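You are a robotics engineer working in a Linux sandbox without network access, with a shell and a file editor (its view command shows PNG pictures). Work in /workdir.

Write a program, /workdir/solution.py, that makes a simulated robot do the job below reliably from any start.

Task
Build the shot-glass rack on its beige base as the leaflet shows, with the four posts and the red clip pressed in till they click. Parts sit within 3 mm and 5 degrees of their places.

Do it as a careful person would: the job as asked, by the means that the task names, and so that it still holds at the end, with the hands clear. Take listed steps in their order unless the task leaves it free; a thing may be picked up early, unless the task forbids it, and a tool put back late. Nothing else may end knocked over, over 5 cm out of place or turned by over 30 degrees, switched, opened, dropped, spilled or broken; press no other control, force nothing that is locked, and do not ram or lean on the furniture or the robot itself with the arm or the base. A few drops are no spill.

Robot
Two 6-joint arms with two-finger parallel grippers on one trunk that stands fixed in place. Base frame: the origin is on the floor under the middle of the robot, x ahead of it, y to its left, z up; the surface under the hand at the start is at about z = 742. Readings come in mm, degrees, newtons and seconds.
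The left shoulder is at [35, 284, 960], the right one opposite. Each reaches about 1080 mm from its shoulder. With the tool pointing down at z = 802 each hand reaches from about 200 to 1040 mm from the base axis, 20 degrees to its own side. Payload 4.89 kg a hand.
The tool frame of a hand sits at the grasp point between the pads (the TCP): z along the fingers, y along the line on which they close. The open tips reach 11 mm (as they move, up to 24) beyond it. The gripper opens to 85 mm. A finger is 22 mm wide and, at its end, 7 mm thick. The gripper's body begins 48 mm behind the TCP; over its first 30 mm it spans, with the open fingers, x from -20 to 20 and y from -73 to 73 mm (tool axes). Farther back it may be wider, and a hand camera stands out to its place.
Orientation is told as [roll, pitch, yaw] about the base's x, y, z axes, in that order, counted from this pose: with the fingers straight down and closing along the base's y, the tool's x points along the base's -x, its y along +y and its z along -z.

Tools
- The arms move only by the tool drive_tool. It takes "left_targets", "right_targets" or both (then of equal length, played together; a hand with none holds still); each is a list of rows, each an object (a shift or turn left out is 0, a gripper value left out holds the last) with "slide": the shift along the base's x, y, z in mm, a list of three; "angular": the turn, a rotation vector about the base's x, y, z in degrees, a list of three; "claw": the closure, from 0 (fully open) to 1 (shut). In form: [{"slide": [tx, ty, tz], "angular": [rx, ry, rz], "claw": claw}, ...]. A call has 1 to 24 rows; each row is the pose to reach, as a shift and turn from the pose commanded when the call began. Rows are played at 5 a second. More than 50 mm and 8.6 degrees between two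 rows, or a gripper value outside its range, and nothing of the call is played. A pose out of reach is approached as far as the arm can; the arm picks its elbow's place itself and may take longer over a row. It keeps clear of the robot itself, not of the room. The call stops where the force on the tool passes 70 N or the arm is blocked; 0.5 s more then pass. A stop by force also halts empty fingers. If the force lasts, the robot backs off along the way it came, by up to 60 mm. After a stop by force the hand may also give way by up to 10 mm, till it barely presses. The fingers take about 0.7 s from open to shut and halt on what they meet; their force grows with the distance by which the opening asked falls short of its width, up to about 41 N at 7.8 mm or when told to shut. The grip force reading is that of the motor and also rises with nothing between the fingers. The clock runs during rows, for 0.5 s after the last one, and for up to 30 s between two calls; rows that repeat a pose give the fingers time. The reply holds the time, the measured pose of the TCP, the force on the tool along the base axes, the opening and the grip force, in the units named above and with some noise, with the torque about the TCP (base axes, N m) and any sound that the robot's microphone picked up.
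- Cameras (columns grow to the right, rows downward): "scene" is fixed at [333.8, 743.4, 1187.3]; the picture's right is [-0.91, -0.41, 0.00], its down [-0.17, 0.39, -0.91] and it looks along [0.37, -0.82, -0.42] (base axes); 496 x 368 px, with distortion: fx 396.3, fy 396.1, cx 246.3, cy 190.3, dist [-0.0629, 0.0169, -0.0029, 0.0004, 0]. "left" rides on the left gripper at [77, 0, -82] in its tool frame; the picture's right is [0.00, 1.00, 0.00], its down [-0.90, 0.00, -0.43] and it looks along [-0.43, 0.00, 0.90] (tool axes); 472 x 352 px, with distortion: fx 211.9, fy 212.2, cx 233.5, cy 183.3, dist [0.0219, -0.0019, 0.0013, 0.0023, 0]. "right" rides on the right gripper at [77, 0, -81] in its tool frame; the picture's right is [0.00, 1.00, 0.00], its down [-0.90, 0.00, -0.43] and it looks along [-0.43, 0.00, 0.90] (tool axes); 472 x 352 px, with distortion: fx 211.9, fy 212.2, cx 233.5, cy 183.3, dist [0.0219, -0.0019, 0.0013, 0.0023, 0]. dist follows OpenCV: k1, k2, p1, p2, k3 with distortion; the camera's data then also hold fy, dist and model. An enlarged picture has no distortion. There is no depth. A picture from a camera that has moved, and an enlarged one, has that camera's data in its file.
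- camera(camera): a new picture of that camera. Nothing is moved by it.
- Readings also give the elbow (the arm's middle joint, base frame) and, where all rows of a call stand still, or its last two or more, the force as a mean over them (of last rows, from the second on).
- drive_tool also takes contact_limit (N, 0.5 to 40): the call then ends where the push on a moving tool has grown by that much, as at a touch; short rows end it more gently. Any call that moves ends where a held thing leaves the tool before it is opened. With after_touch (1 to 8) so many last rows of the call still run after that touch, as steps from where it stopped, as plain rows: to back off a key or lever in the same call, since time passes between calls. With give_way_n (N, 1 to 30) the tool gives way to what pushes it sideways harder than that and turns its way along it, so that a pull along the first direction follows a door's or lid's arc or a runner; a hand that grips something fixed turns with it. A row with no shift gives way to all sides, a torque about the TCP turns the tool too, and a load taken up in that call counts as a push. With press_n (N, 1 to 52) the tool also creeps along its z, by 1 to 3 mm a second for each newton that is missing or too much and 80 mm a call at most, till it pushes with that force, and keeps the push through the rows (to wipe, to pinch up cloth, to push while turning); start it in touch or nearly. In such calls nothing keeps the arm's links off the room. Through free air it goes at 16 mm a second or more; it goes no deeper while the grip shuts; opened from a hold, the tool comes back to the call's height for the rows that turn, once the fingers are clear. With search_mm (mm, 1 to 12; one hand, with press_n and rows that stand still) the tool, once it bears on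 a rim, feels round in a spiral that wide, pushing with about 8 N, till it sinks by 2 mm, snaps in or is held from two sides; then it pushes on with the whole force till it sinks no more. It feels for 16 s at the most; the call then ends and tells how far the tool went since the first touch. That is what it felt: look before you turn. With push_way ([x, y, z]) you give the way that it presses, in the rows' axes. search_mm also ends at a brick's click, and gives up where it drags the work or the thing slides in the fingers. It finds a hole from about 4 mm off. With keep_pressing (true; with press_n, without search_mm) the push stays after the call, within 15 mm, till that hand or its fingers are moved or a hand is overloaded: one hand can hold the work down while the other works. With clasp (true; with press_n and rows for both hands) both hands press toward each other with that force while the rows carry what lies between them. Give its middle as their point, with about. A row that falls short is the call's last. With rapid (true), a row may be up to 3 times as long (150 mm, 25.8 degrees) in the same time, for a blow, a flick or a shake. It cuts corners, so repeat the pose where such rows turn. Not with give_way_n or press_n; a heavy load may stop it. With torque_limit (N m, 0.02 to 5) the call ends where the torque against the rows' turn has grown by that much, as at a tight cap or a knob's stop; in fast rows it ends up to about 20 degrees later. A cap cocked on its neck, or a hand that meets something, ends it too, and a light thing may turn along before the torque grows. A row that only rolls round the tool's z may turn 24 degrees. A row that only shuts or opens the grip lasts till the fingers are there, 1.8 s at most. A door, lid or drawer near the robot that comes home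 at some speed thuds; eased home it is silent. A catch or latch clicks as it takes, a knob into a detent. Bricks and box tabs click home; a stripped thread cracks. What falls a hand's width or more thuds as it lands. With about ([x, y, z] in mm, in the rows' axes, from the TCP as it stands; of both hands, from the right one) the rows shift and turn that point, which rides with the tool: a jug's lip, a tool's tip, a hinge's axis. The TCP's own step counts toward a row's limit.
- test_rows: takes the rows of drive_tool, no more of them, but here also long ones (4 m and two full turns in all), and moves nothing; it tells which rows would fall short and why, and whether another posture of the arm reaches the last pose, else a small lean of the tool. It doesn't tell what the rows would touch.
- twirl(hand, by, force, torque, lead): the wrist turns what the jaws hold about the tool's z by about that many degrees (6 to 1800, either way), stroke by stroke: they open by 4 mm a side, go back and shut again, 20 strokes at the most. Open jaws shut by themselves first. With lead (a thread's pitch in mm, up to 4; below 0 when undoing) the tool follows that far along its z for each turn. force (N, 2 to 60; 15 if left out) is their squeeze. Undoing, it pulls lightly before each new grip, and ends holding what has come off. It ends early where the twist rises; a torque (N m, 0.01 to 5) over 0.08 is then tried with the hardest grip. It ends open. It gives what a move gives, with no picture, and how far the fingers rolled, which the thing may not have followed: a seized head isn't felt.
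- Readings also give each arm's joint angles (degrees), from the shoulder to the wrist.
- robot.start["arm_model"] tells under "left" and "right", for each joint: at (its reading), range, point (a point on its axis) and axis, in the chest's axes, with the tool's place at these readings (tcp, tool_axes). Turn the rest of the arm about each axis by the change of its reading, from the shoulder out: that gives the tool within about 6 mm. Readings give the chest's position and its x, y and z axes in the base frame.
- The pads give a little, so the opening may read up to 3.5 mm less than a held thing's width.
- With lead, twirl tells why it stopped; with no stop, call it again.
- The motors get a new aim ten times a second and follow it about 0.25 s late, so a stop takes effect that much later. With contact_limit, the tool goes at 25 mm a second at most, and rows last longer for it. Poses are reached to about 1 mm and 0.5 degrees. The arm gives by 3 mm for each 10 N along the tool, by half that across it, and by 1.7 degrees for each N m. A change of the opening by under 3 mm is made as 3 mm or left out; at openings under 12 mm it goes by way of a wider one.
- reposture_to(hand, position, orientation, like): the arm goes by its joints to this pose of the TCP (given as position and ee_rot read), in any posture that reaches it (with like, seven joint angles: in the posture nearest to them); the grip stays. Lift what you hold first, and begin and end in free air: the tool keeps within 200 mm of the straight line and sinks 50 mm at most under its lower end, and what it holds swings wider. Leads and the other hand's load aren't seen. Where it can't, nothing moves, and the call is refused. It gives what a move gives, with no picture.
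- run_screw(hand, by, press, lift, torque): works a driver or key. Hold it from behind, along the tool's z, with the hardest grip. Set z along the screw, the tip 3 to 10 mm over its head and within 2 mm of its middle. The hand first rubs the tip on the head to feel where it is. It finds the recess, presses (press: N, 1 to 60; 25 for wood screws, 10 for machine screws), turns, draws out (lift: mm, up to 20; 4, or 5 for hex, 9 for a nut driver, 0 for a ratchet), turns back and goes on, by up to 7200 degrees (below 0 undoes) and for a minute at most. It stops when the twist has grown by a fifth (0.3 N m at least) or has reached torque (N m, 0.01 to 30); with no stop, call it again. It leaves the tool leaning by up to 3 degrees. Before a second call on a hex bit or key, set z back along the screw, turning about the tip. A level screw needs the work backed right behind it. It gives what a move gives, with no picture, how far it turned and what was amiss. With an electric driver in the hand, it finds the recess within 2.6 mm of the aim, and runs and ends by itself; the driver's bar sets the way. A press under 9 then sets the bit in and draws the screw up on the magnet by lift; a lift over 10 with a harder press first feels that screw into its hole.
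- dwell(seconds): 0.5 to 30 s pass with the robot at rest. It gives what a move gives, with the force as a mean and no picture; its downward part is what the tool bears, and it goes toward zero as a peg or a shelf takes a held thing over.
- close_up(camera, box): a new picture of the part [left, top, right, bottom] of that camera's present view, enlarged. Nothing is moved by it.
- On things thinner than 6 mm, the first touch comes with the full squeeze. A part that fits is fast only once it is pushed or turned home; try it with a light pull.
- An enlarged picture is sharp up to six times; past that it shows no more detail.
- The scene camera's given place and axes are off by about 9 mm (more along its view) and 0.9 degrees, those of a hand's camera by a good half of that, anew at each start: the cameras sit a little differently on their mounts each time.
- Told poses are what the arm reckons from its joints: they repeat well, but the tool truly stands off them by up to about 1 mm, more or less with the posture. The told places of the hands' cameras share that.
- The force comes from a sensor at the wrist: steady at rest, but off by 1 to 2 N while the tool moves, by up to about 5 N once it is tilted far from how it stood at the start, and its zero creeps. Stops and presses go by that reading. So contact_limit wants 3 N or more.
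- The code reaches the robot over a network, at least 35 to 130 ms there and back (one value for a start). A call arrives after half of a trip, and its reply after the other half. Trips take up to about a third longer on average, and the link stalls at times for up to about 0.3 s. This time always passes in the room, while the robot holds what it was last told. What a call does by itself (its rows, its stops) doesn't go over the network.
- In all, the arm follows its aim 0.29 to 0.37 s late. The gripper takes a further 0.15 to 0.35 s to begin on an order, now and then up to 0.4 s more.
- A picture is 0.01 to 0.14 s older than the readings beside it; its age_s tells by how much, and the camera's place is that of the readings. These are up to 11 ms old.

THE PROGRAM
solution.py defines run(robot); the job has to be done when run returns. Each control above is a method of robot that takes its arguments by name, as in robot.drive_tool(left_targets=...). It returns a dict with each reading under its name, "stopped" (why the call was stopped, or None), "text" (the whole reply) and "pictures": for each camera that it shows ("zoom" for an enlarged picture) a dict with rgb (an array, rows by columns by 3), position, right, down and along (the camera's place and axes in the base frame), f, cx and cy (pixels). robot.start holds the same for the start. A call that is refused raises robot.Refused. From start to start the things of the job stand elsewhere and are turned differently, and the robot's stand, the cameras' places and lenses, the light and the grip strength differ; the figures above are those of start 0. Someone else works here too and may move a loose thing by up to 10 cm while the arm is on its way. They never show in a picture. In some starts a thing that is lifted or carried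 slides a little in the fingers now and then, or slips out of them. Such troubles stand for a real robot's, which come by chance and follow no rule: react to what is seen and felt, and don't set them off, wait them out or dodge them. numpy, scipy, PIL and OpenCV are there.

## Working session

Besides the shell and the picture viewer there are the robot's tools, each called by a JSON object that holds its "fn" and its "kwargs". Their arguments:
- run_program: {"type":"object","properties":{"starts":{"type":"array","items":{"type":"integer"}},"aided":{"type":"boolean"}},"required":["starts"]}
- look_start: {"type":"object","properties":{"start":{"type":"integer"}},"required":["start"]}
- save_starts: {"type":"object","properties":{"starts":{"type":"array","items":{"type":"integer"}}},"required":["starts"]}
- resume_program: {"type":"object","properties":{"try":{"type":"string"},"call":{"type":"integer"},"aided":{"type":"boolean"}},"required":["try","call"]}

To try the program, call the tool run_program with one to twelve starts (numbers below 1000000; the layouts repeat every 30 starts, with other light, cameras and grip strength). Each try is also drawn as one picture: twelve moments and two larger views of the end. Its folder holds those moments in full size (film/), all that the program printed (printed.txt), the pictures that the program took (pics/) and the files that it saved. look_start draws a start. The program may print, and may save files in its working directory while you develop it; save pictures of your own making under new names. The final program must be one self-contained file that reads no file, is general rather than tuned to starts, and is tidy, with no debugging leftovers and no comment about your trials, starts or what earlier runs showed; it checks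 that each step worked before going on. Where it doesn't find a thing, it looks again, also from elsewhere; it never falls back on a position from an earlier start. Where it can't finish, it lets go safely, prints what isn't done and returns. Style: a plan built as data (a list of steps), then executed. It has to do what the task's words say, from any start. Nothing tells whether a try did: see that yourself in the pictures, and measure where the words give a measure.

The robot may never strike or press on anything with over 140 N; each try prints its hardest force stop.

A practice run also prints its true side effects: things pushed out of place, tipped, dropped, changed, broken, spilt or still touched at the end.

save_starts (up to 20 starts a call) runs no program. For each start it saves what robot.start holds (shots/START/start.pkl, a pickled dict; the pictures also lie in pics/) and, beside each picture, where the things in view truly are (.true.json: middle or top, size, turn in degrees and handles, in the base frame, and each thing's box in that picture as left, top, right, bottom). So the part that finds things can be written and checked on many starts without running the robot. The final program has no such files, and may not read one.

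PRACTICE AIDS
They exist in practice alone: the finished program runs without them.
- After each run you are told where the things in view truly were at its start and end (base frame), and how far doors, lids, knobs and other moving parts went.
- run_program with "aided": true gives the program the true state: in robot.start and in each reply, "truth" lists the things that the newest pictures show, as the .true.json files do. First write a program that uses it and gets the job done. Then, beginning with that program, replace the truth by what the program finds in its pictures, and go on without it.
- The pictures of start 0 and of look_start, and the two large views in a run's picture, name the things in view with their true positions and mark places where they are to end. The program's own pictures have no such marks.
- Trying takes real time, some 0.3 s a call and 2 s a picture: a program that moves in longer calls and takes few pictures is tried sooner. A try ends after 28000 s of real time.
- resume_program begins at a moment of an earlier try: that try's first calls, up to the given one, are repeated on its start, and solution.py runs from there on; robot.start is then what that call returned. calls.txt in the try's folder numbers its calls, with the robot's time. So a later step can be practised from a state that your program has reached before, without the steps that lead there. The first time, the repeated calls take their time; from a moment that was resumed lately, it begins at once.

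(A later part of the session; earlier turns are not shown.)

```bash
cd /workdir && cat src/a_geometry.py src/b_shapes.py
```

```text
"""Builds the shot-glass rack in the leaflet's order: dividers, clip, posts, rails.

Parts are found by fitting their known edges to the hand cameras' pictures. The cameras are
first calibrated on the rack's base. A part that lies on its side is passed to the other hand
to get it upright. Poses are 4 x 4 matrices; units are mm, degrees and newtons.
"""
import functools
import itertools
import re
from collections import namedtuple

import cv2
import numpy as np
from numpy.linalg import inv, norm
from scipy.optimize import least_squares
from scipy.spatial.distance import cdist
from scipy.spatial.transform import Rotation


class Trouble(Exception):
    """A step did not work out."""


# ---------------------------------------------------------------- rigid motions

def pose(xyz=(0, 0, 0), rpy=(0, 0, 0)):
    T = np.eye(4)
    T[:3, :3] = Rotation.from_euler("xyz", rpy, degrees=True).as_matrix()
    T[:3, 3] = xyz
    return T


def turn(roll=0, pitch=0, yaw=0):
    return pose(rpy=(roll, pitch, yaw))


def from_vector(v):
    """The pose for a shift and a rotation vector."""
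    T = np.eye(4)
    T[:3, :3] = Rotation.from_rotvec(v[3:], degrees=True).as_matrix()
    T[:3, 3] = v[:3]
    return T


def difference(T, T0):
    """The shift and rotation vector that lead from T0 to T."""
    rotation = Rotation.from_matrix(T[:3, :3] @ T0[:3, :3].T)
    return np.r_[T[:3, 3] - T0[:3, 3], rotation.as_rotvec(degrees=True)]


def apply(T, points):
    return np.asarray(points, float) @ T[:3, :3].T + T[:3, 3]


def raised(T, height):
    return pose((0, 0, height)) @ T


def unit(v):
    return v / np.maximum(norm(v, axis=-1, keepdims=True), 1e-9)


def wrap(degrees):
    return (degrees + 180) % 360 - 180


# ---------------------------------------------------------------- shapes

# A mark is a sample of an edge: point, tangent, normal of its face (0: any) and the side on
# which that face lies (1: left of the tangent, -1: right of it, 0: not used).

def line(a, b, count, normal=(0, 0, 0), side=0):
    a, b = np.array(a, float), np.array(b, float)
    return [np.r_[a + (b - a) * t, unit(b - a), normal, side]
            for t in (np.arange(count) + 0.5) / count]


def rectangle(centre, size, counts, side=1):
    """The rim of a level face (side 1) or of a hole in one (side -1)."""
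    marks = []
    for k, (out_x, out_y) in enumerate([(0, -1), (1, 0), (0, 1), (-1, 0)]):
        middle = np.add(centre, (out_x * size[0] / 2, out_y * size[1] / 2, 0))
        half = 0.42 * size[k % 2] * np.array([-out_y, out_x, 0])
        marks += line(middle - half, middle + half, counts[k % 2], (0, 0, 1), side)
    return marks


def ring(centre, radius, count, normal=(0, 0, 1), side=-1):
    angles = np.arange(count) * 2 * np.pi / count
    return [np.r_[np.add(centre, (radius * c, radius * s, 0)), -s, c, 0, normal, side]
            for c, s in zip(np.cos(angles), np.sin(angles))]


def carried(T, marks):
    """The marks, moved by T."""
    marks = np.array(marks)
    marks[:, :9] = (marks[:, :9].reshape(-1, 3, 3) @ T[:3, :3].T).reshape(-1, 9)
    marks[:, :3] += T[:3, 3]
    return marks


def box(x, y, z):
    return np.sort([x, y, z], axis=1).T.astype(float)


def box_edges(corners, count):
    marks = []
    for axis, i, j in itertools.product(range(3), (0, 1), (0, 1)):
        ends = np.zeros((2, 3))
        ends[:, axis] = corners[:, axis] + (1.5, -1.5)
        ends[:, axis - 1], ends[:, axis - 2] = corners[i, axis - 1], corners[j, axis - 2]
        marks += line(ends[0], ends[1], count)
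    return marks


class Shape:
    """A solid made of boxes and of rods (radius, z0, z1) about its z axis."""

    def __init__(self, boxes=(), rods=(), marks=(), spots=(), colour="grey", axis=0):
        self.boxes = np.reshape(boxes, (-1, 2, 3))
        self.rods = rods
        self.marks = np.reshape(marks, (-1, 10))
        self.spots = np.reshape(spots, (-1, 3))
        self.colour = colour
        self.axis = axis
        round_bounds = [box((-r, r), (-r, r), (z0, z1)) for r, z0, z1 in rods]
        self.bounds = np.reshape([*self.boxes, *round_bounds], (-1, 2, 3))
        self.low, self.high = self.bounds.min((0, 1)), self.bounds.max((0, 1))
        self.middle = (self.low + self.high) / 2
        self.radius = norm(self.high - self.middle)

    def marks_from(self, eye):
        """The marks, with the outlines that the rods show to this eye."""
        marks = [self.marks]
        for r, z0, z1 in self.rods:
            spread = np.arccos(min(1, r / max(np.hypot(eye[0], eye[1]), 1e-9)))
            for angle in np.arctan2(eye[1], eye[0]) + np.array([spread, -spread]):
                x, y = r * np.cos(angle), r * np.sin(angle)
                marks += line((x, y, z0 + 1), (x, y, z1 - 1), int((z1 - z0) / 3))
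        return np.vstack(marks)

    def hides(self, points, eye, grow=-0.15):
        """Which of the points the solid hides from the eye, all in its own frame."""
        rays = eye - points
        rays[np.abs(rays) < 1e-6] = 1e-6
        a = (self.boxes[:, :1] - grow - points) / rays
        b = (self.boxes[:, 1:] + grow - points) / rays
        enter, leave = np.minimum(a, b).max(2), np.maximum(a, b).min(2)
        hidden = (np.maximum(enter, 0) < np.minimum(leave, 1)).any(0)
        for r, z0, z1 in self.rods:
            level = (rays[:, :2] ** 2).sum(1)
            nearest = -(points[:, :2] * rays[:, :2]).sum(1) / level
            square = nearest ** 2 - ((points[:, :2] ** 2).sum(1) - (r + grow) ** 2) / level
            half = np.sqrt(np.maximum(square, 0))
            a, b = (np.array([[z0 - grow], [z1 + grow]]) - points[:, 2]) / rays[:, 2]
            enter = np.maximum(nearest - half, np.minimum(a, b))
            leave = np.minimum(nearest + half, np.maximum(a, b))
            hidden |= np.maximum(enter, 0) < np.minimum(leave, 1)
        return hidden

    def distance(self, points):
        """From each point to the solid; below zero inside it."""
        def outside(excess):
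            return norm(np.maximum(excess, 0), axis=-1) + np.minimum(excess.max(-1), 0)

        found = list(outside(np.maximum(self.boxes[:, :1] - points, points - self.boxes[:, 1:])))
        for r, z0, z1 in self.rods:
            height = np.maximum(z0 - points[:, 2], points[:, 2] - z1)
            found.append(outside(np.c_[norm(points[:, :2], axis=1) - r, height]))
        return np.min(found, axis=0)

    def skin(self):
        """Points that cover the surface."""
        points = []
        for low, high in self.boxes:
            counts = np.clip(np.ceil((high - low) / 7), 1, 4 + (high - low) // 25).astype(int) + 1
            grid = np.array(list(itertools.product(*map(np.linspace, low, high, counts))))
            points.extend(grid[((grid == low) | (grid == high)).any(1)])
        for r, z0, z1 in self.rods:
            points += [mark[:3] for z in np.linspace(z0, z1, 4) for mark in ring((0, 0, z), r, 10)]
        return np.array(points)

    def clearance(self, T, other, other_T, enough=30):
        """The gap between this solid at pose T and another, as far as it is less than enough."""
        relative = inv(other_T) @ T
        if norm(apply(relative, self.middle) - other.middle) > self.radius + other.radius + enough:
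            return enough
        points = apply(relative, self.skin)
        points = points[((points > other.low - enough) & (points < other.high + enough)).all(1)]
        if not len(points):
            return enough
        return min(enough, other.distance(points).min(),
                   self.distance(apply(inv(relative), other.skin)).min())


CORNERS = [(x, y) for x in (-117, 117) for y in (-95, 95)]


def base_shape():
    boxes = [box((-20, 20), (-112, -90), (0, 20)), box((-11, 11), (-104.5, -99.5), (20, 33)),
             box((-108, 108), (-86, 86), (0, 6))]
    marks = rectangle((0, -101, 20), (40, 22), (10, 5))
    del marks[15:25]
    spots = [(x, -108, 18.5) for x in (-14, 0, 14)]
    for x, y in CORNERS:
        boxes.append(box((x - 11, x + 11), (y - 11, y + 11), (0, 42)))
        marks += rectangle((x, y, 42), (22, 22), (4, 4)) + ring((x, y, 42), 5.65, 12)
        spots += [(x + dx, y + dy, 40.5) for dx in (-7, 7) for dy in (-7, 7)]
    for s in (-1, 1):
        boxes += [box((108 * s, 112 * s), (-84, 84), (0, 42)),
                  box((-106, 106), (86 * s, 90 * s), (0, 42))]
        spots += [(110 * s, t, 42) for t in (-66, -22, 22, 66)]
        spots += [(t, 88 * s, 42) for t in (-88, -44, 0, 44, 88)]
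    marks += rectangle((0, 0, 42), (224, 180), (24, 20))
    marks += rectangle((0, 0, 42), (216, 172), (14, 12), -1)
    for x, y in itertools.product(range(-77, 78, 22), range(-55, 56, 22)):
        marks += rectangle((x, y, 6), (16, 16), (1, 1), -1)
    return Shape(boxes, marks=marks, spots=spots, colour="beige")


def divider_shape(length, notches, notches_up, colour):
    end = length / 2
    stops = [-end - 2.5, *notches, end + 2.5]
    teeth = [(a + 2.5, b - 2.5) for a, b in zip(stops, stops[1:])]
    whole = [(-end, end)]
    upper, lower = (teeth, whole) if notches_up else (whole, teeth)
    boxes, marks = [], []
    for spans, rim, inward in ((upper, 50, -1), (lower, 0, 1)):
        for a, b in spans:
            boxes += [box((a, b), (-2, 2), (25, rim + 3 * inward)),
                      box((a + 3, b - 3), (-2, 2), (25 + inward, rim))]
            count = int((b - a) / 8)
            if rim:
                marks += rectangle(((a + b) / 2, 0, rim), (b - a - 4, 4), (count, 0))
            for s in (-1, 1):
                marks += line((a + 4, 2 * s, rim), (b - 4, 2 * s, rim), count // 2, (0, s, 0))
                for x, y in itertools.product((a, b), (-2, 2)):
                    marks += line((x, y, 25 - 3 * inward), (x, y, rim + 4 * inward), 4, (0, s, 0))
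    for s in (-1, 1):
        for x, z, facing in ((end, 47, (-s, 0, 0.3)), (end - 2, 50, (-s, 0, -0.5)), (end, 3, (s, 0, 0.3))):
            marks += line((x * s, -1.2, z), (x * s, 1.2, z), 5, facing, s)
        for x, z in itertools.product(np.arange(notches[0] - 22, end, 44), (14, 36)):
            hole = carried(pose((x, 2 * s, z), (-90 * s, 0, 0)), ring((0, 0, 0), 5, 8))
            marks.extend(hole[hole[:, 2] > z - 1])
    spots = [(x, 0, 48) for a, b in teeth for x in (a + 7, b - 7)] + [(4.5 - end, 0, 48), (end - 4.5, 0, 48)]
    return Shape(boxes, marks=marks, spots=spots, colour=colour)


def rail_shape(length, lug_top, colour):
    hole, side = length / 2 - 11, int(colour != "grey")
    boxes = [box((11 - hole, hole - 11), (-11, 11), (0, 16))]
    marks = []
    for T, top in ((pose(), lug_top), (pose((0, 0, 16), (180, 0, 0)), 24 - lug_top)):
        face = rectangle((0, 0, 16), (length - 44, 22), (24, 6 * (top < 16)), side)
        for s in (-1, 1):
            face += rectangle((s * hole, 0, top), (22, 22), (4, 0), side)
            face += line((s * length / 2, -9, top), (s * length / 2, 9, top), 6, (0, 0, 1), s * side)
            face += ring((s * hole, 0, top), 4.55, 14, side=-side)
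        marks.extend(carried(T, face))
    for s in (-1, 1):
        boxes.append(box((s * hole - 11, s * hole + 11), (-11, 11), (lug_top - 8, lug_top)))
        for z in (0, 16):
            marks += line((15 - hole, 11 * s, z), (hole - 15, 11 * s, z), 8, (0, s, 0))
        for x, z in ((length / 2, lug_top), (hole - 11, 24 - lug_top)):
            for end in (-x, x):
                marks += line((end, 11 * s, z - 7), (end, 11 * s, z - 1), 3, (0, s, 0))
    spots = [(x, 0, 15) for x in np.linspace(20 - hole, hole - 20, 9)]
    return Shape(boxes, marks=marks, spots=spots, colour=colour)


def post_shape():
    marks = []
    for z, radius, count in [(0, 3.2, 10), (12, 10, 24), (52, 10, 24), (71, 2.2, 10)]:
        marks += ring((0, 0, z), radius, count, (0, 0, 0), 0)
    return Shape(rods=[(5.5, 2.5, 12), (10, 12, 52), (4, 52, 69), (2.2, 0, 2.5), (2.2, 69, 71)],
                 marks=marks, spots=[(0, 0, z) for z in (20, 32, 44)], axis=2)


def clip_shape():
    block, fin = box((-17.4, 17.4), (-10, 10), (0, 16)), box((-16.6, 16.6), (-3, 3), (16, 37.5))
    spots = [(x, 0, z) for x in (-12, 0, 12) for z in (7, 20, 31)]
    return Shape([block, fin], marks=box_edges(block, 6) + box_edges(fin, 5), spots=spots,
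                 colour="red")


def post_holder_shape():
    marks = rectangle((0, 0, 18.5), (186, 38), (16, 8), 1)
    return Shape([box((-93, 93), (-19, 19), (0, 18.5))], marks=marks,
                 spots=[(x, 0, 18.5) for x in (-50, 0, 50)])


def divider_holder_shape():
    boxes, marks = [box((-74, 74), (-119.5, 119.5), (0, 5))], []
    for x in (-66, 66):
        boxes.append(box((x - 8, x + 8), (-119.5, 119.5), (5, 20)))
        for y in range(-85, 86, 34):
            marks += rectangle((x, y, 20), (16, 29), (1, 3))
        for y in (-112, 112):
            marks += rectangle((x, y, 20), (16, 15), (3, 2))
    for y in (-119.5, 119.5):
        marks += line((-55, y, 5), (55, y, 5), 6, (0, 0, 1))
    spots = [(x, y, 20) for x in (-66, 66) for y in range(-85, 86, 34)]
    return Shape(boxes, marks=marks, spots=spots)


def neighbour_shape():
    """The job on the left: its blue mat, and the room that its pumps, bins and leaflet take."""
    boxes = [box((-87.5, 87.5), (-58, 58), (0, 26)), box((-75, 75), (-44, 60), (26, 135)),
             box((-200, -120), (-80, 100), (0, 30)), box((-200, 120), (100, 220), (0, 135)),
             box((118, 280), (34, 220), (0, 110)), box((180, 280), (34, 220), (110, 270))]
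    marks = rectangle((0, 0, 26), (175, 116), (12, 8), 0) + line((-219, -80, 0), (-219, 100, 0), 16)
    for y in (-94, -105):
        marks += line((-205, y, 0), (95, y, 0), 16)
    spots = [(x, y, 0) for x in (-210, -105) for y in (-75, -30, 30, 90)]
    return Shape(boxes, marks=marks, spots=spots, colour="pale blue")


def leaflet_shape():
    """The sheet with its panels, and the rim of the mat in front of it."""
    marks = line((-200, -7.5, 5), (200, -7.5, 5), 16)
    for y in (0, 8, 95, 182, 269, 297):
        marks += line((-200, y, 0), (200, y, 0), 16)
    for x in (-210, -201, -67, 67, 201, 210):
        marks += line((x, 8, 0), (x, 269, 0), 8)
    return Shape([box((-210, 210), (0, 297), (-60, 0))], marks=marks,
                 spots=[(x, 4, 0) for x in (-150, 0, 150)])


def fingertip(gap):
    """How far the fingertips reach beyond the TCP at this opening."""
    return -33 + np.sqrt(57 ** 2 - (gap / 2 - 5.4) ** 2)


@functools.cache
def gripper_shape(gap, whole=True):
    """The hand at this opening; if not whole, only what its own camera can see of it."""
    tip, half = fingertip(gap), gap / 2
    boxes = [box((-20, 20), (-42, 42), (-90, -46))]
    if whole:
        boxes += [box((-38, 38), (-38, 38), (-200, -88)), box((-55, -33), (-25, 25), (-122, -75)),
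                  box((38, 100), (-22, 22), (-116, -78)), box((-42, 42), (-42, 42), (-290, -190))]
    for s in (-1, 1):
        boxes += [box((-11, 11), (s * half, s * (half + 7)), (tip - 6, tip)),
                  box((-11, 11), (s * half, s * (half + 11.5)), (tip - 38, tip - 6)),
                  box((-14, 14), (s * half, s * (half + 32)), (tip - 54, tip - 38)),
                  box((-19, 19), (s * 5, s * (half * 0.55 + 50)), (-48, tip - 54)),
                  box((-19, 19), (s * 5, s * (half * 0.25 + 63)), (-76 - half * 0.4, -48))]
    return Shape(boxes)


# A way in which a thing can rest: its pose over the table, and the turns that are searched.
Rest = namedtuple("Rest", "pose yaws")
# There are count things of a kind; so many of the likeliest places are checked for them.
Kind = namedtuple("Kind", "shape rests count places")
LEVEL = Rest(pose(), range(0, 180, 2))
IN_HOLDER = Rest(pose((0, 0, 5)), range(0, 180, 2))
KINDS = {
    "base": Kind(base_shape(), [Rest(pose(), range(0, 360, 2))], 1, 1),
    "leaflet": Kind(leaflet_shape(), [Rest(pose((0, 0, 4), (60, 0, 0)), range(250, 290))], 1, 1),
    "neighbour": Kind(neighbour_shape(), [Rest(pose(), range(-20, 20))], 1, 1),
    "long divider": Kind(divider_shape(215, (-66, -22, 22, 66), True, "blue"), [IN_HOLDER], 3, 12),
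    "short divider": Kind(divider_shape(171, (-44, 0, 44), False, "green"), [IN_HOLDER], 4, 16),
    "divider holder": Kind(divider_holder_shape(), [LEVEL], 1, 4),
    "long rail": Kind(rail_shape(256, 8, "beige"), [LEVEL], 2, 8),
    "short rail": Kind(rail_shape(212, 16, "grey"), [LEVEL], 2, 10),
    "clip": Kind(clip_shape(), [Rest(pose(), range(0, 180, 10)),
                                Rest(pose((0, 18, 10), (90, 0, 0)), range(0, 360, 10)),
                                Rest(pose((0, 17, 14.4), (107.7, 0, 0)), range(0, 360, 10))], 1, 4),
    "post holder": Kind(post_holder_shape(), [LEVEL], 1, 4),
    "post": Kind(post_shape(), [Rest(pose((0, 32, 10), (90, 0, 0)), range(0, 360, 6))], 4, 40),
}
HOLDER_HOLES = [pose((x, 0, 6.5)) for x in (-75, -25, 25, 75)]
FIXTURES = ("leaflet", "neighbour")


def fallen_rests(kind, tilted):
    """How a fallen part may lie on the table or on other things: level, or with one end up."""
    shape = KINDS[kind].shape
    rolls, pitches = {"divider": (range(0, 136, 15), (-16, -8, 8, 16)),
                      "rail": ((0, 45, 90, 135, 180), (-20, -10, -5, 5, 10, 20)),
                      "clip": ((0, 90, 108), (-45, 45, 90)),
                      "post": ((0,), (-90, -65, -40, -20, 20, 40, 65, 90))}[kind.split()[-1]]
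    lying = turn(pitch=90 * (shape.axis == 2)) @ pose(-shape.middle)
    for roll, pitch in itertools.product(rolls, pitches if tilted else [0]):
        T = turn(roll, pitch) @ lying
        for floor in (0, 18, 42, 56):
            yield Rest(raised(T, floor - apply(T, shape.skin)[:, 2].min()),
                       np.arange(0, 360, 360 / shape.radius))
```

```bash
cd /workdir && cat src/c_vision.py
```

```text
# ---------------------------------------------------------------- vision

# Chroma is log(red / green), log(blue / green), against the camera's own grey.
CHROMA = {"beige": (0.08, -0.16), "blue": (-0.6, 0.65), "green": (-0.65, -0.45),
          "red": (1.2, 0.0), "pale blue": (-0.25, 0.28), "grey": (0, 0)}
# The mix of red, green and blue in which a lit face of each colour stands out.
STANDS_OUT = {"beige": (1.1, 0, -1), "blue": (-0.7, -0.3, 1.05), "green": (-0.5, 1.05, -0.5),
              "red": (1, -0.5, -0.5), "pale blue": (-1, 0, 1), "grey": (1, 1, 1)}

# How far a fit may move a thing: shift (mm) and turn (degrees) along and about x, y, z.
FREE = np.array([4, 4, 6, 1, 1, 1.5])
ON_TABLE = np.array([5, 5, 0.05, 0.02, 0.02, 8])
IN_JAWS = np.array([5, 1, 5, 0.7, 4, 0.7])
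TUMBLED = np.array([6, 6, 6, 10, 10, 10])
NEARLY = np.array([2.5, 2.5, 2.5, 0.3, 0.3, 0.4])
SLIDES = sorted([*itertools.product(range(-16, 17, 8), [0], (0, 7, 14), [0], range(-30, 31, 5), [0]),
                 *((0, 0, 0, roll, 0, 0) for roll in (-10, -5, 5, 10))], key=norm)
SHIFTS = sorted(itertools.product(range(-24, 25, 8), (0, -7, 7), [0], [0], [0], [0]), key=norm)
SLIDES_UP = [(0, 0, -z, 0, pitch, 0) for z, pitch in [(0, 0), (8, 0), (8, 4), (8, -4), (18, 9), (18, -9)]]
SCATTER = np.vstack([np.zeros(6), np.random.default_rng(0).triangular(-1.3, 0, 1.3, (2500, 6))])


class Thing:
    """Something of a known kind at a pose, and how well the pictures bore that out.

    Its riders are the things that are fixed to it, with poses in its own frame.
    """

    def __init__(self, kind, T, quality=1, riders=()):
        self.kind, self.pose, self.quality, self.riders = kind, T, quality, riders
        self.shape = KINDS[kind].shape

    @property
    def middle(self):
        return apply(self.pose, self.shape.middle)

    @property
    def ends(self):
        half = (self.shape.high - self.shape.middle) * np.eye(3)[self.shape.axis]
        return apply(self.pose, [self.shape.middle - half, self.shape.middle + half])

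    @property
    def certainty(self):
        """The quality, allowing for how few of their edges the thin dividers show."""
        return self.quality / (0.7 if self.kind.endswith("divider") else 1)

    @property
    def leans(self):
        return self.kind.endswith("divider") and 0.3 < abs(self.pose[2, 2]) < 0.94

    @property
    def pieces(self):
        return [self] + [rider.moved(self.pose) for rider in self.riders]

    def corners(self, margin=0):
        limits = zip(self.shape.low - margin, self.shape.high + margin)
        return apply(self.pose, list(itertools.product(*limits)))

    def clearance(self, other):
        return self.shape.clearance(self.pose, other.shape, other.pose)

    def hides(self, points, eye, grow):
        back = inv(self.pose)
        return self.shape.hides(apply(back, points), apply(back, eye), grow)

    def overlaps(self, other):
        """Whether the two can't both be there."""
        return any(a.shape.distance(apply(inv(a.pose) @ b.pose, b.shape.spots)).min() < 0.5
                   for a, b in ((self, other), (other, self)))

    def moved(self, T):
        return Thing(self.kind, T @ self.pose, self.quality, self.riders)

    def rated(self, quality):
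        return Thing(self.kind, self.pose, quality, self.riders)


def likeness(rgb, colour):
    """From 0 to 1, how well these white-balanced pixels match the colour."""
    logs = np.log(np.maximum(rgb, 0) + 4)
    chroma = logs[..., ::2] - logs[..., 1:2]
    wanted = np.array(CHROMA[colour], np.float32)
    if colour == "grey":
        return np.exp(-(chroma ** 2).sum(-1) / 0.16 ** 2)
    strength = chroma @ wanted / (wanted @ wanted)
    aside = norm(chroma - strength[..., None] * wanted, axis=-1)
    allowed = 0.08 + 0.4 * norm(chroma, axis=-1)
    return np.clip(strength * 2 - 0.3, 0, 1) * np.exp(-(aside / allowed) ** 2)


def told_pose(picture):
    axes = np.c_[picture["right"], picture["down"], picture["along"]]
    T = pose(picture["position"])
    T[:3, :3] = Rotation.from_matrix(axes).as_matrix()
    return T


def white_of(picture):
    pixels = picture["rgb"].reshape(-1, 3).astype(np.float32)
    pixels = pixels[(pixels.min(1) > 40) & (pixels.max(1) < 245)]
    return np.median(pixels / pixels[:, 1:2], axis=0)


class View:
    """A hand camera's picture, free of distortion, with the camera's place."""

    def __init__(self, picture, arm, other):
        self.arm = arm
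        self.told = told_pose(picture)
        self.shift = np.eye(4)
        self.tool = self.told @ inv(arm.mount)
        self.hands = [(gripper_shape(round(arm.gap), whole=False), self.tool),
                      (gripper_shape(round(other.gap)), other.tool)]
        self.f = picture["f"]
        self.K = np.array([[self.f, 0, picture["cx"]], [0, picture.get("fy", self.f), picture["cy"]],
                           [0, 0, 1]])
        image = picture["rgb"].astype(np.float32) / arm.white
        self.size = image.shape[1::-1]
        if "dist" in picture:
            maps = cv2.initUndistortRectifyMap(self.K, np.array(picture["dist"], float), None,
                                               self.K, self.size, cv2.CV_32FC1)
            image = cv2.remap(image, *maps, cv2.INTER_CUBIC, borderMode=cv2.BORDER_REPLICATE)
        self.image = cv2.GaussianBlur(image, (0, 0), 0.7)
        slope = norm(np.diff(self.image[::3], axis=1), axis=2)
        self.grain = max(0.5, float(np.percentile(slope, 35)))

    @property
    def camera(self):
        return self.shift @ self.told @ self.arm.mount_error

    @property
    def eye(self):
        return self.camera[:3, 3]

    def project(self, points):
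        """Pixels and depths of these points."""
        local = apply(inv(self.camera), points)
        return (local @ self.K.T)[:, :2] / np.maximum(local[:, 2:], 1e-3), local[:, 2]

    def sees(self, points, others=()):
        """Which points are in the picture, and not behind the hands or the other things."""
        pixels, depth = self.project(points)
        seen = (depth > 20) & (pixels > 3).all(1) & (pixels < np.array(self.size) - 4).all(1)
        for shape, T in self.hands + [(t.shape, t.pose) for t in others]:
            back = inv(T)
            seen[seen] = ~shape.hides(apply(back, points[seen]), apply(back, self.eye), 0.5)
        return seen

    def sample(self, pixels):
        if not pixels.size:
            return np.zeros((*pixels.shape[:2], 3), np.float32)
        pixels = pixels.astype(np.float32)
        return cv2.remap(self.image, pixels[..., 0], pixels[..., 1], cv2.INTER_CUBIC,
                         borderMode=cv2.BORDER_REPLICATE)

    def colour_match(self, thing, others):
        """How well each of the thing's spots has its colour; NaN for those out of sight."""
        spots = apply(thing.pose, thing.shape.spots)
        match = likeness(self.sample(self.project(spots)[0][None])[0], thing.shape.colour)
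        return np.where(self.sees(spots, [*others, *thing.pieces[1:]]), match, np.nan)

    def visible_marks(self, thing, others):
        """Rows of point, tangent and the change of colour that is expected across the edge."""
        pieces, rows = thing.pieces, []
        for piece in pieces:
            eye = apply(inv(piece.pose), self.eye)
            marks = piece.shape.marks_from(eye)
            sight = unit(eye - marks[:, :3])
            facing = (marks[:, 6:9] * sight).sum(1) > 0.3 * norm(marks[:, 6:9], axis=1) - 1e-6
            facing &= np.abs((marks[:, 3:6] * sight).sum(1)) < 0.93
            marks = marks[facing]
            marks = carried(piece.pose, marks[~piece.shape.hides(marks[:, :3], eye)])
            marks = marks[self.sees(marks[:, :3], [*others, *(p for p in pieces if p is not piece)])]
            rows.append(np.c_[marks[:, :6], marks[:, 9:] * STANDS_OUT[piece.shape.colour]])
        return np.vstack(rows)

    def profiles(self, points, tangents, steps):
        """The colours across an edge at each point, and the way across it in the room."""
        pixels, depth = self.project(points)
        along = unit(self.project(points + 0.1 * tangents)[0] - pixels)
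        across = along[:, ::-1] * (1, -1)
        local = apply(inv(self.camera), points)
        way = np.c_[across, -(across * local[:, :2]).sum(1) / depth] @ self.camera[:3, :3].T
        strip = pixels[:, None] + steps[:, None] * across[:, None]
        return sum(self.sample(strip + k * along[:, None]) for k in (-1.2, 0, 1.2)) / 3, way

    def free(self):
        """1 where the picture shows the room, 0 where it shows a hand."""
        columns, rows = np.meshgrid(*(np.arange(2, n, 4) for n in self.size))
        rays = np.c_[columns.ravel(), rows.ravel(), np.ones(rows.size)] @ inv(self.K).T
        free = self.sees(apply(self.camera, 200 * rays)).reshape(rows.shape)
        return cv2.resize(cv2.erode(free.astype(np.float32), None), self.size)


class Edges:
    """The edges that the views show within reach mm of each visible mark of a thing."""

    def __init__(self, views, thing, others, reach):
        shown = [view.visible_marks(thing, others) for view in views]
        marks = np.vstack(shown)
        self.count = len(marks)
        self.points, tangents, expected = np.split(marks, 3, axis=1)
        self.lengthwise = np.abs(tangents @ thing.pose[:3, thing.shape.axis]) > 0.99
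        if not self.enough:
            return
        owner = np.repeat(np.arange(len(views)), [len(m) for m in shown])
        self.by_view = [owner == k for k in range(len(views))]
        parts = list(zip(views, self.by_view))
        self.pixel = np.concatenate([view.project(self.points[own])[1] / view.f for view, own in parts])
        half = np.ceil(max(3, reach / np.percentile(self.pixel, 25))) + 1
        steps = np.arange(-half, half + 0.1, 0.5)
        profiles = [view.profiles(self.points[own], tangents[own], steps) for view, own in parts]
        profile, self.way = map(np.concatenate, zip(*profiles))

        change = profile[:, 2:] - profile[:, :-2]
        slope = norm(change, axis=2)
        before, slope, after = slope[:, :-2], slope[:, 1:-1], slope[:, 2:]
        rising = (change[:, 1:-1] * expected[:, None]).sum(2)
        grain = np.array([view.grain for view in views])[owner, None]
        peak = slope * ((slope >= before) & (slope > after) & (rising >= 0) & (slope > 1.5 * grain + 1))
        self.strength = np.sqrt(peak / np.maximum(peak.max(1, keepdims=True), 1e-6))
        between = 0.25 * (before - after) / np.minimum(before - 2 * slope + after, -1e-6)
        self.offsets = (steps[2:-2] + np.clip(between, -0.5, 0.5)) * self.pixel[:, None]

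    @property
    def enough(self):
        return self.count >= 10 and (~self.lengthwise).sum() >= 4

    def jacobian(self, frame):
        """How far each mark moves toward its edge as the thing shifts and turns in the frame."""
        way = self.way @ frame[:3, :3]
        return np.c_[way, np.radians(np.cross(apply(inv(frame), self.points), way))]

    def support(self, shifts):
        """How well the edges bear out each column of shifts of the marks."""
        spread = int(2 * (0.7 / np.median(self.pixel) + 0.6))
        near = np.pad(self.strength.astype(np.float32), ((0, 0), (spread + 1,) * 2))
        near = cv2.blur(cv2.dilate(near, np.ones((1, 2 * spread + 1))), (spread | 1, 1))
        index = np.round(2 * shifts / self.pixel[:, None]).astype(int) + near.shape[1] // 2
        found = np.take_along_axis(near, np.clip(index, 0, near.shape[1] - 1), 1)
        return sum(found[group].mean(0) for group in self.groups())

    def nearest(self, window):
        """For each mark, the offset and strength of the best edge within the window."""
        window = np.maximum(window, 0.3 + 0.5 * self.pixel[:, None])
        strength = self.strength * (np.abs(self.offsets) < window)
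        best = np.arange(self.count), (strength * np.exp(-(self.offsets / window) ** 2)).argmax(1)
        return self.offsets[best], strength[best]

    def groups(self):
        """The marks along the shape's axis and those across it, as far as there are enough."""
        return [group for group in (self.lengthwise, ~self.lengthwise) if group.sum() > 3]


def fit(thing, views, freedom=ON_TABLE, others=(), axes=np.eye(3)):
    """Moves a thing, within its freedom about these axes, until its edges meet the views'.

    The quality is the share of marks that found their edge (along the shape's axis, across it
    or in one view, whichever is least), lowered where a loose thing's colour is wrong.
    """
    frame = pose(thing.middle)
    frame[:3, :3] = axes
    reach = freedom[:3].max()
    edges = Edges(views, thing, others, 1.5 * reach)
    if not edges.enough:
        return thing.rated(0)
    jacobian = edges.jacobian(frame)
    trials = SCATTER * np.minimum(freedom, reach / np.maximum(np.abs(jacobian).max(0), 1e-3))
    v = trials[edges.support(jacobian @ trials.T).argmax()].copy()
    for window in (2, 1.3, 0.9, 0.7, None):
        moved = thing.moved(frame @ from_vector(v) @ inv(frame))
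        edges = Edges(views, moved, others, 2.5)
        if not edges.enough:
            return thing.rated(0)
        offset, strength = edges.nearest(window or 0)
        if window is None:
            break
        jacobian, noise = edges.jacobian(frame @ pose(v[:3])), 0.15 + 0.3 * edges.pixel
        step = np.zeros(6)
        for scale in (1, 0.5, 0.25):
            miss = (offset - jacobian @ step) / np.maximum(noise, window * scale)
            weight = 0.2 * strength / noise ** 2 / (1 + miss ** 2) ** 2
            normal = jacobian.T @ (jacobian * weight[:, None]) + np.diag(freedom ** -2.0)
            step = np.linalg.solve(normal, jacobian.T @ (weight * offset) - v / freedom ** 2)
        v += step
    groups = edges.groups() + [group for group in edges.by_view if group.sum() > 15]
    quality = min(strength[group].sum() / (group.sum() + 2) for group in groups)
    if thing.kind == "base":
        return moved.rated(quality)
    match = np.array([view.colour_match(moved, others) for view in views])
    match = np.sort(np.nanmean(match[:, ~np.isnan(match).all(0)], axis=0))
    worst = match[:1 + (len(match) > 5)]
    return moved.rated(quality * min(1, 0.1 + 2.5 * worst.mean()) if len(worst) else quality)


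def best_of(things):
    return max(things, key=lambda thing: thing.quality, default=None)


def search(thing, views, freedom, others, axes, starts, enough=0.6):
    """The best fit from these shifts and turns of the thing, tried until one is good enough."""
    frame = pose(thing.middle)
    frame[:3, :3] = axes
    best = thing.rated(0)
    for start in starts:
        found = thing.moved(frame @ from_vector(start) @ inv(frame))
        for _ in range(3):
            before, found = found, fit(found, views, freedom, others, axes)
            best = best_of([best, found])
            if found.quality < 0.25 or norm(found.corners() - before.corners(), axis=1).max() < 3:
                break
        if best.quality > enough:
            break
    return best


def template(thing):
    """The marks (points and angles, in two groups) and the spots that show from above."""
    marks = np.vstack([carried(piece.pose, piece.shape.marks_from(apply(inv(piece.pose), (0, 0, 1e4))))
                       for piece in thing.pieces])
    points, tangents, normals = np.split(marks[:, :9], 3, axis=1)
    eyes = [(x, y, 1e4) for x in (-2e3, 2e3) for y in (-2e3, 2e3)]
    shown = sum(~np.any([piece.hides(points, eye, -0.5) for piece in thing.pieces], axis=0)
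                for eye in eyes) >= 3
    shown &= (np.abs(tangents[:, 2]) < 0.9) & (normals[:, 2] >= 0.28 * norm(normals, axis=1))
    angles = np.degrees(np.arctan2(tangents[:, 1], tangents[:, 0]))
    lengthwise = np.abs(tangents @ thing.pose[:3, thing.shape.axis]) > 0.99
    groups = []
    for group in (shown & lengthwise, shown & ~lengthwise):
        keep = np.random.default_rng(0).permutation(np.flatnonzero(group))[:70]
        groups += [(points[keep], angles[keep])] * bool(len(keep))
    spots = apply(thing.pose, thing.shape.spots)
    for rider in thing.pieces[1:]:
        spots = spots[~rider.hides(spots, (0, 0, 1e4), 0)]
    return groups, spots


class TopView:
    """The views merged into maps of the table from above, one for each height."""

    CELL = 2.0
    BORDER = 120

    def __init__(self, views, table, low, high):
        self.views, self.table = views, table
        self.cells = np.ceil((np.array(high) - low) / self.CELL).astype(int)
        self.origin = np.array(low, float)
        self.layers, self.maps = {}, {}

    def layer(self, height):
        """Edge directions (as doubled angles) and colours in the plane at this height."""
        if height not in self.layers:
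            size = tuple(self.cells + 2 * self.BORDER)
            corner = self.origin - self.BORDER * self.CELL
            plane = np.array([[self.CELL, 0, corner[0]], [0, self.CELL, corner[1]],
                              [0, 0, self.table + height], [0, 0, 1]])
            x, y = (corner[k] + self.CELL * np.arange(size[k], dtype=np.float32) for k in (0, 1))
            total, weights = 0, 1e-6
            for view in self.views:
                drop = view.eye[2] - self.table - height
                shrink = min(1, 1.3 * drop / view.f / self.CELL)
                source = np.dstack([view.image, view.free])
                if shrink < 0.9:
                    source = cv2.GaussianBlur(source, (0, 0), 0.5 / shrink)
                warp = view.K @ inv(view.camera)[:3] @ plane
                flat = cv2.warpPerspective(source, warp, size,
                                           flags=cv2.INTER_LINEAR | cv2.WARP_INVERSE_MAP)
                rgb = np.ascontiguousarray(flat[..., :3])
                gx, gy = (cv2.Sobel(rgb, -1, k, 1 - k, scale=1 / 8) for k in (1, 0))
                xx, yy, xy = (cv2.transform(g, np.ones((1, 3))) for g in (gx * gx, gy * gy, gx * gy))
                energy = xx + yy + np.float32((1.5 * view.grain + 3) ** 2)
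                slant = ((x - view.eye[0]) ** 2 + (y[:, None] - view.eye[1]) ** 2) / drop ** 2
                weight = (cv2.erode(flat[..., 3], None) * (slant < 1.7) / (1 + slant) ** 3 / shrink
                          * (drop > 50)).astype(np.float32)
                total = total + weight[..., None] * np.dstack([(yy - xx) / energy, -2 * xy / energy, rgb])
                weights = weights + weight
            self.layers[height] = (total / weights[..., None]).astype(np.float16)
        return self.layers[height]

    def response(self, height, wanted):
        """In percent, where an edge runs at the wanted angle or where the wanted colour shows."""
        key = (round(height / 4) * 4, wanted)
        if key not in self.maps:
            layer = self.layer(key[0]).astype(np.float32)
            if wanted in CHROMA:
                found = likeness(layer[..., 2:], wanted)
            else:
                angle = np.radians(2 * wanted)
                found = layer[..., :2] @ np.float32([np.cos(angle), np.sin(angle)])
                found = (found + cv2.dilate(found, cv2.getStructuringElement(cv2.MORPH_CROSS, (3, 3)))) / 2
            self.maps[key] = np.round(100 * found).astype(np.int8)
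        return self.maps[key]

    def average(self, points, wanted):
        total = np.zeros(self.cells[::-1], np.int16)
        for point, what in zip(points, wanted):
            column, row = np.round(point[:2] / self.CELL).astype(int) + self.BORDER
            total += self.response(point[2], what)[row:row + len(total), column:column + total.shape[1]]
        return np.maximum(total, 0).astype(np.float32) / (100 * len(points))

    def guesses(self, resting, yaws, count, taken=()):
        """A thing that rests at the origin, at the places where it matches best outside taken."""
        groups, spots = template(resting)
        best, best_yaw = np.zeros((2, *self.cells[::-1]), np.float32)
        for yaw in yaws:
            turned = turn(yaw=yaw)
            score = self.average(apply(turned, spots), itertools.repeat(resting.shape.colour))
            for points, angles in groups:
                wanted = np.round((angles + yaw) / 15) % 12 * 15
                score *= np.sqrt(self.average(apply(turned, points), wanted))
            best_yaw[score > best] = yaw
            best = np.maximum(best, score)
        self.maps.clear()
        for thing in taken:
            for bounds in thing.shape.bounds:
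                corners = apply(thing.pose, list(itertools.product(*bounds.T)))[:, :2]
                outline = np.round((corners - self.origin) / self.CELL).astype(np.int32)
                cv2.fillConvexPoly(best, cv2.convexHull(outline), 0)
        found = []
        while len(found) < count and best.max() > 0.1:
            row, column = np.unravel_index(best.argmax(), best.shape)
            x, y = self.origin + self.CELL * np.array([column, row])
            guess = resting.moved(pose((x, y, self.table), (0, 0, best_yaw[row, column])))
            found.append(guess.rated(best.max()))
            cv2.circle(best, (int(column), int(row)), 6, 0, -1)
        return found

    def confirm(self, thing):
        """Fits a thing in the views that show it most sharply; two of them have to agree."""
        def sharpness(view):
            return min(1, view.f / norm(view.eye - thing.middle))

        def merit(view):
            return view.sees(thing.corners()).mean() ** 2 * view.f / norm(view.eye - thing.middle) ** 2

        views = sorted(self.views, key=merit)[-3:]
        fits = [fit(thing, [view]) for view in views]
        shares = [t.quality * (view.sees(t.corners()).mean() * sharpness(view)) ** 0.3
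                  for t, view in zip(fits, views)]
        return fits[np.argmax(shares)].rated(np.mean(sorted(shares)[-2:]))

    def find(self, kind, known):
        """Where things of this kind may rest on the table, beside the known things."""
        small = KINDS[kind].shape.radius < 50
        taken = [thing for thing in known if small or thing.kind in ("base", *FIXTURES)]
        found = []
        for rest in KINDS[kind].rests:
            for guess in self.guesses(Thing(kind, rest.pose), rest.yaws, KINDS[kind].places, taken):
                seen = self.confirm(guess)
                found.append(seen.rated(float(guess.quality > 0.35)) if kind in FIXTURES else seen)
                if np.ptp(rest.yaws) > 180:
                    turned = guess.pose @ inv(rest.pose) @ turn(yaw=180) @ rest.pose
                    found.append(self.confirm(Thing(kind, turned)))
        return found

    def find_fallen(self, kind, others, tilts=(False, True)):
        """The best fit for a part that may lie any way up among the other things, or None."""
        def is_new(thing):
            rests = apply(thing.pose, thing.shape.skin)[:, 2].min() < self.table + 6 or any(
                thing.clearance(other) < 6 for other in others if other.kind not in FIXTURES)
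            return rests and not any(map(thing.overlaps, others))

        found = []
        for tilted in tilts:
            guesses = [guess for rest in fallen_rests(kind, tilted)
                       for guess in self.guesses(Thing(kind, rest.pose), rest.yaws, 3)]
            for guess in sorted(filter(is_new, guesses), key=lambda guess: -guess.quality)[:20]:
                found.append(search(guess, self.views, TUMBLED, others, guess.pose[:3, :3], [np.zeros(6)]))
            best = best_of(filter(is_new, found))
            if best and best.quality > 0.6:
                break
        return best

    def find_near(self, thing, span, step, count=3):
        """The best guesses for a thing on the table that has turned by no more than span."""
        yaw = np.degrees(np.arctan2(thing.pose[1, 0], thing.pose[0, 0]))
        return self.guesses(thing.moved(inv(thing.pose)), yaw + np.arange(-span, span + 1, step), count)


def sight_base(view, base):
    """Where the base seems to be in the view of a camera whose mounting is not known yet."""
    middle, best = base.pose[:2, 3], base.rated(0)
    for height in base.pose[2, 3] + np.array([0, 7, -7, 14, -14, 21, -21]):
        guesses = TopView([view], height, middle - 36, middle + 36).find_near(base, 4.5, 1.5, 1)
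        best = best_of([best] + [fit(guess, [view], FREE) for guess in guesses])
        if best.quality > 0.85:
            break
    return best


def calibrate(arms, views, base):
    """Sets the cameras' mounting errors so that all views put the base at one place."""
    sightings = [(view, sight_base(view, base)) for view in views]
    sightings = [(view, inv(view.camera) @ t.pose) for view, t in sightings if t.quality > 0.6]
    if any(sum(view.arm is arm for view, _ in sightings) < 2 for arm in arms):
        raise Trouble("the base does not show clearly enough to calibrate the cameras")
    points = np.array([(x, y, 42) for x, y in CORNERS])

    def unpack(x, arm):
        own = x[1:].reshape(2, 9)[arms.index(arm)]
        return own[:6], base.pose @ pose((own[6], own[7], x[0]), (0, 0, own[8]))

    def misses(x):
        found = [x[:1] / 2] + [unpack(x, arm)[0] / np.repeat([6, 0.6], 3) for arm in arms]
        for view, sighting in sightings:
            error, T = unpack(x, view.arm)
            seen = view.told @ from_vector(error) @ sighting
            found.append(2 * (apply(seen, points) - apply(T, points)).ravel())
        return np.concatenate(found)

    x = least_squares(misses, np.zeros(19)).x
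    if np.abs(misses(x)[13:]).max() > 5:
        raise Trouble("the views of the base do not agree")
    for arm in arms:
        error, T = unpack(x, arm)
        arm.mount_error = from_vector(error)
    ends = [Thing("base", T @ turn(yaw=end)) for end in (0, 180)]
    return max(ends, key=lambda base: sum(fit(base, [view]).quality for view in views))
```

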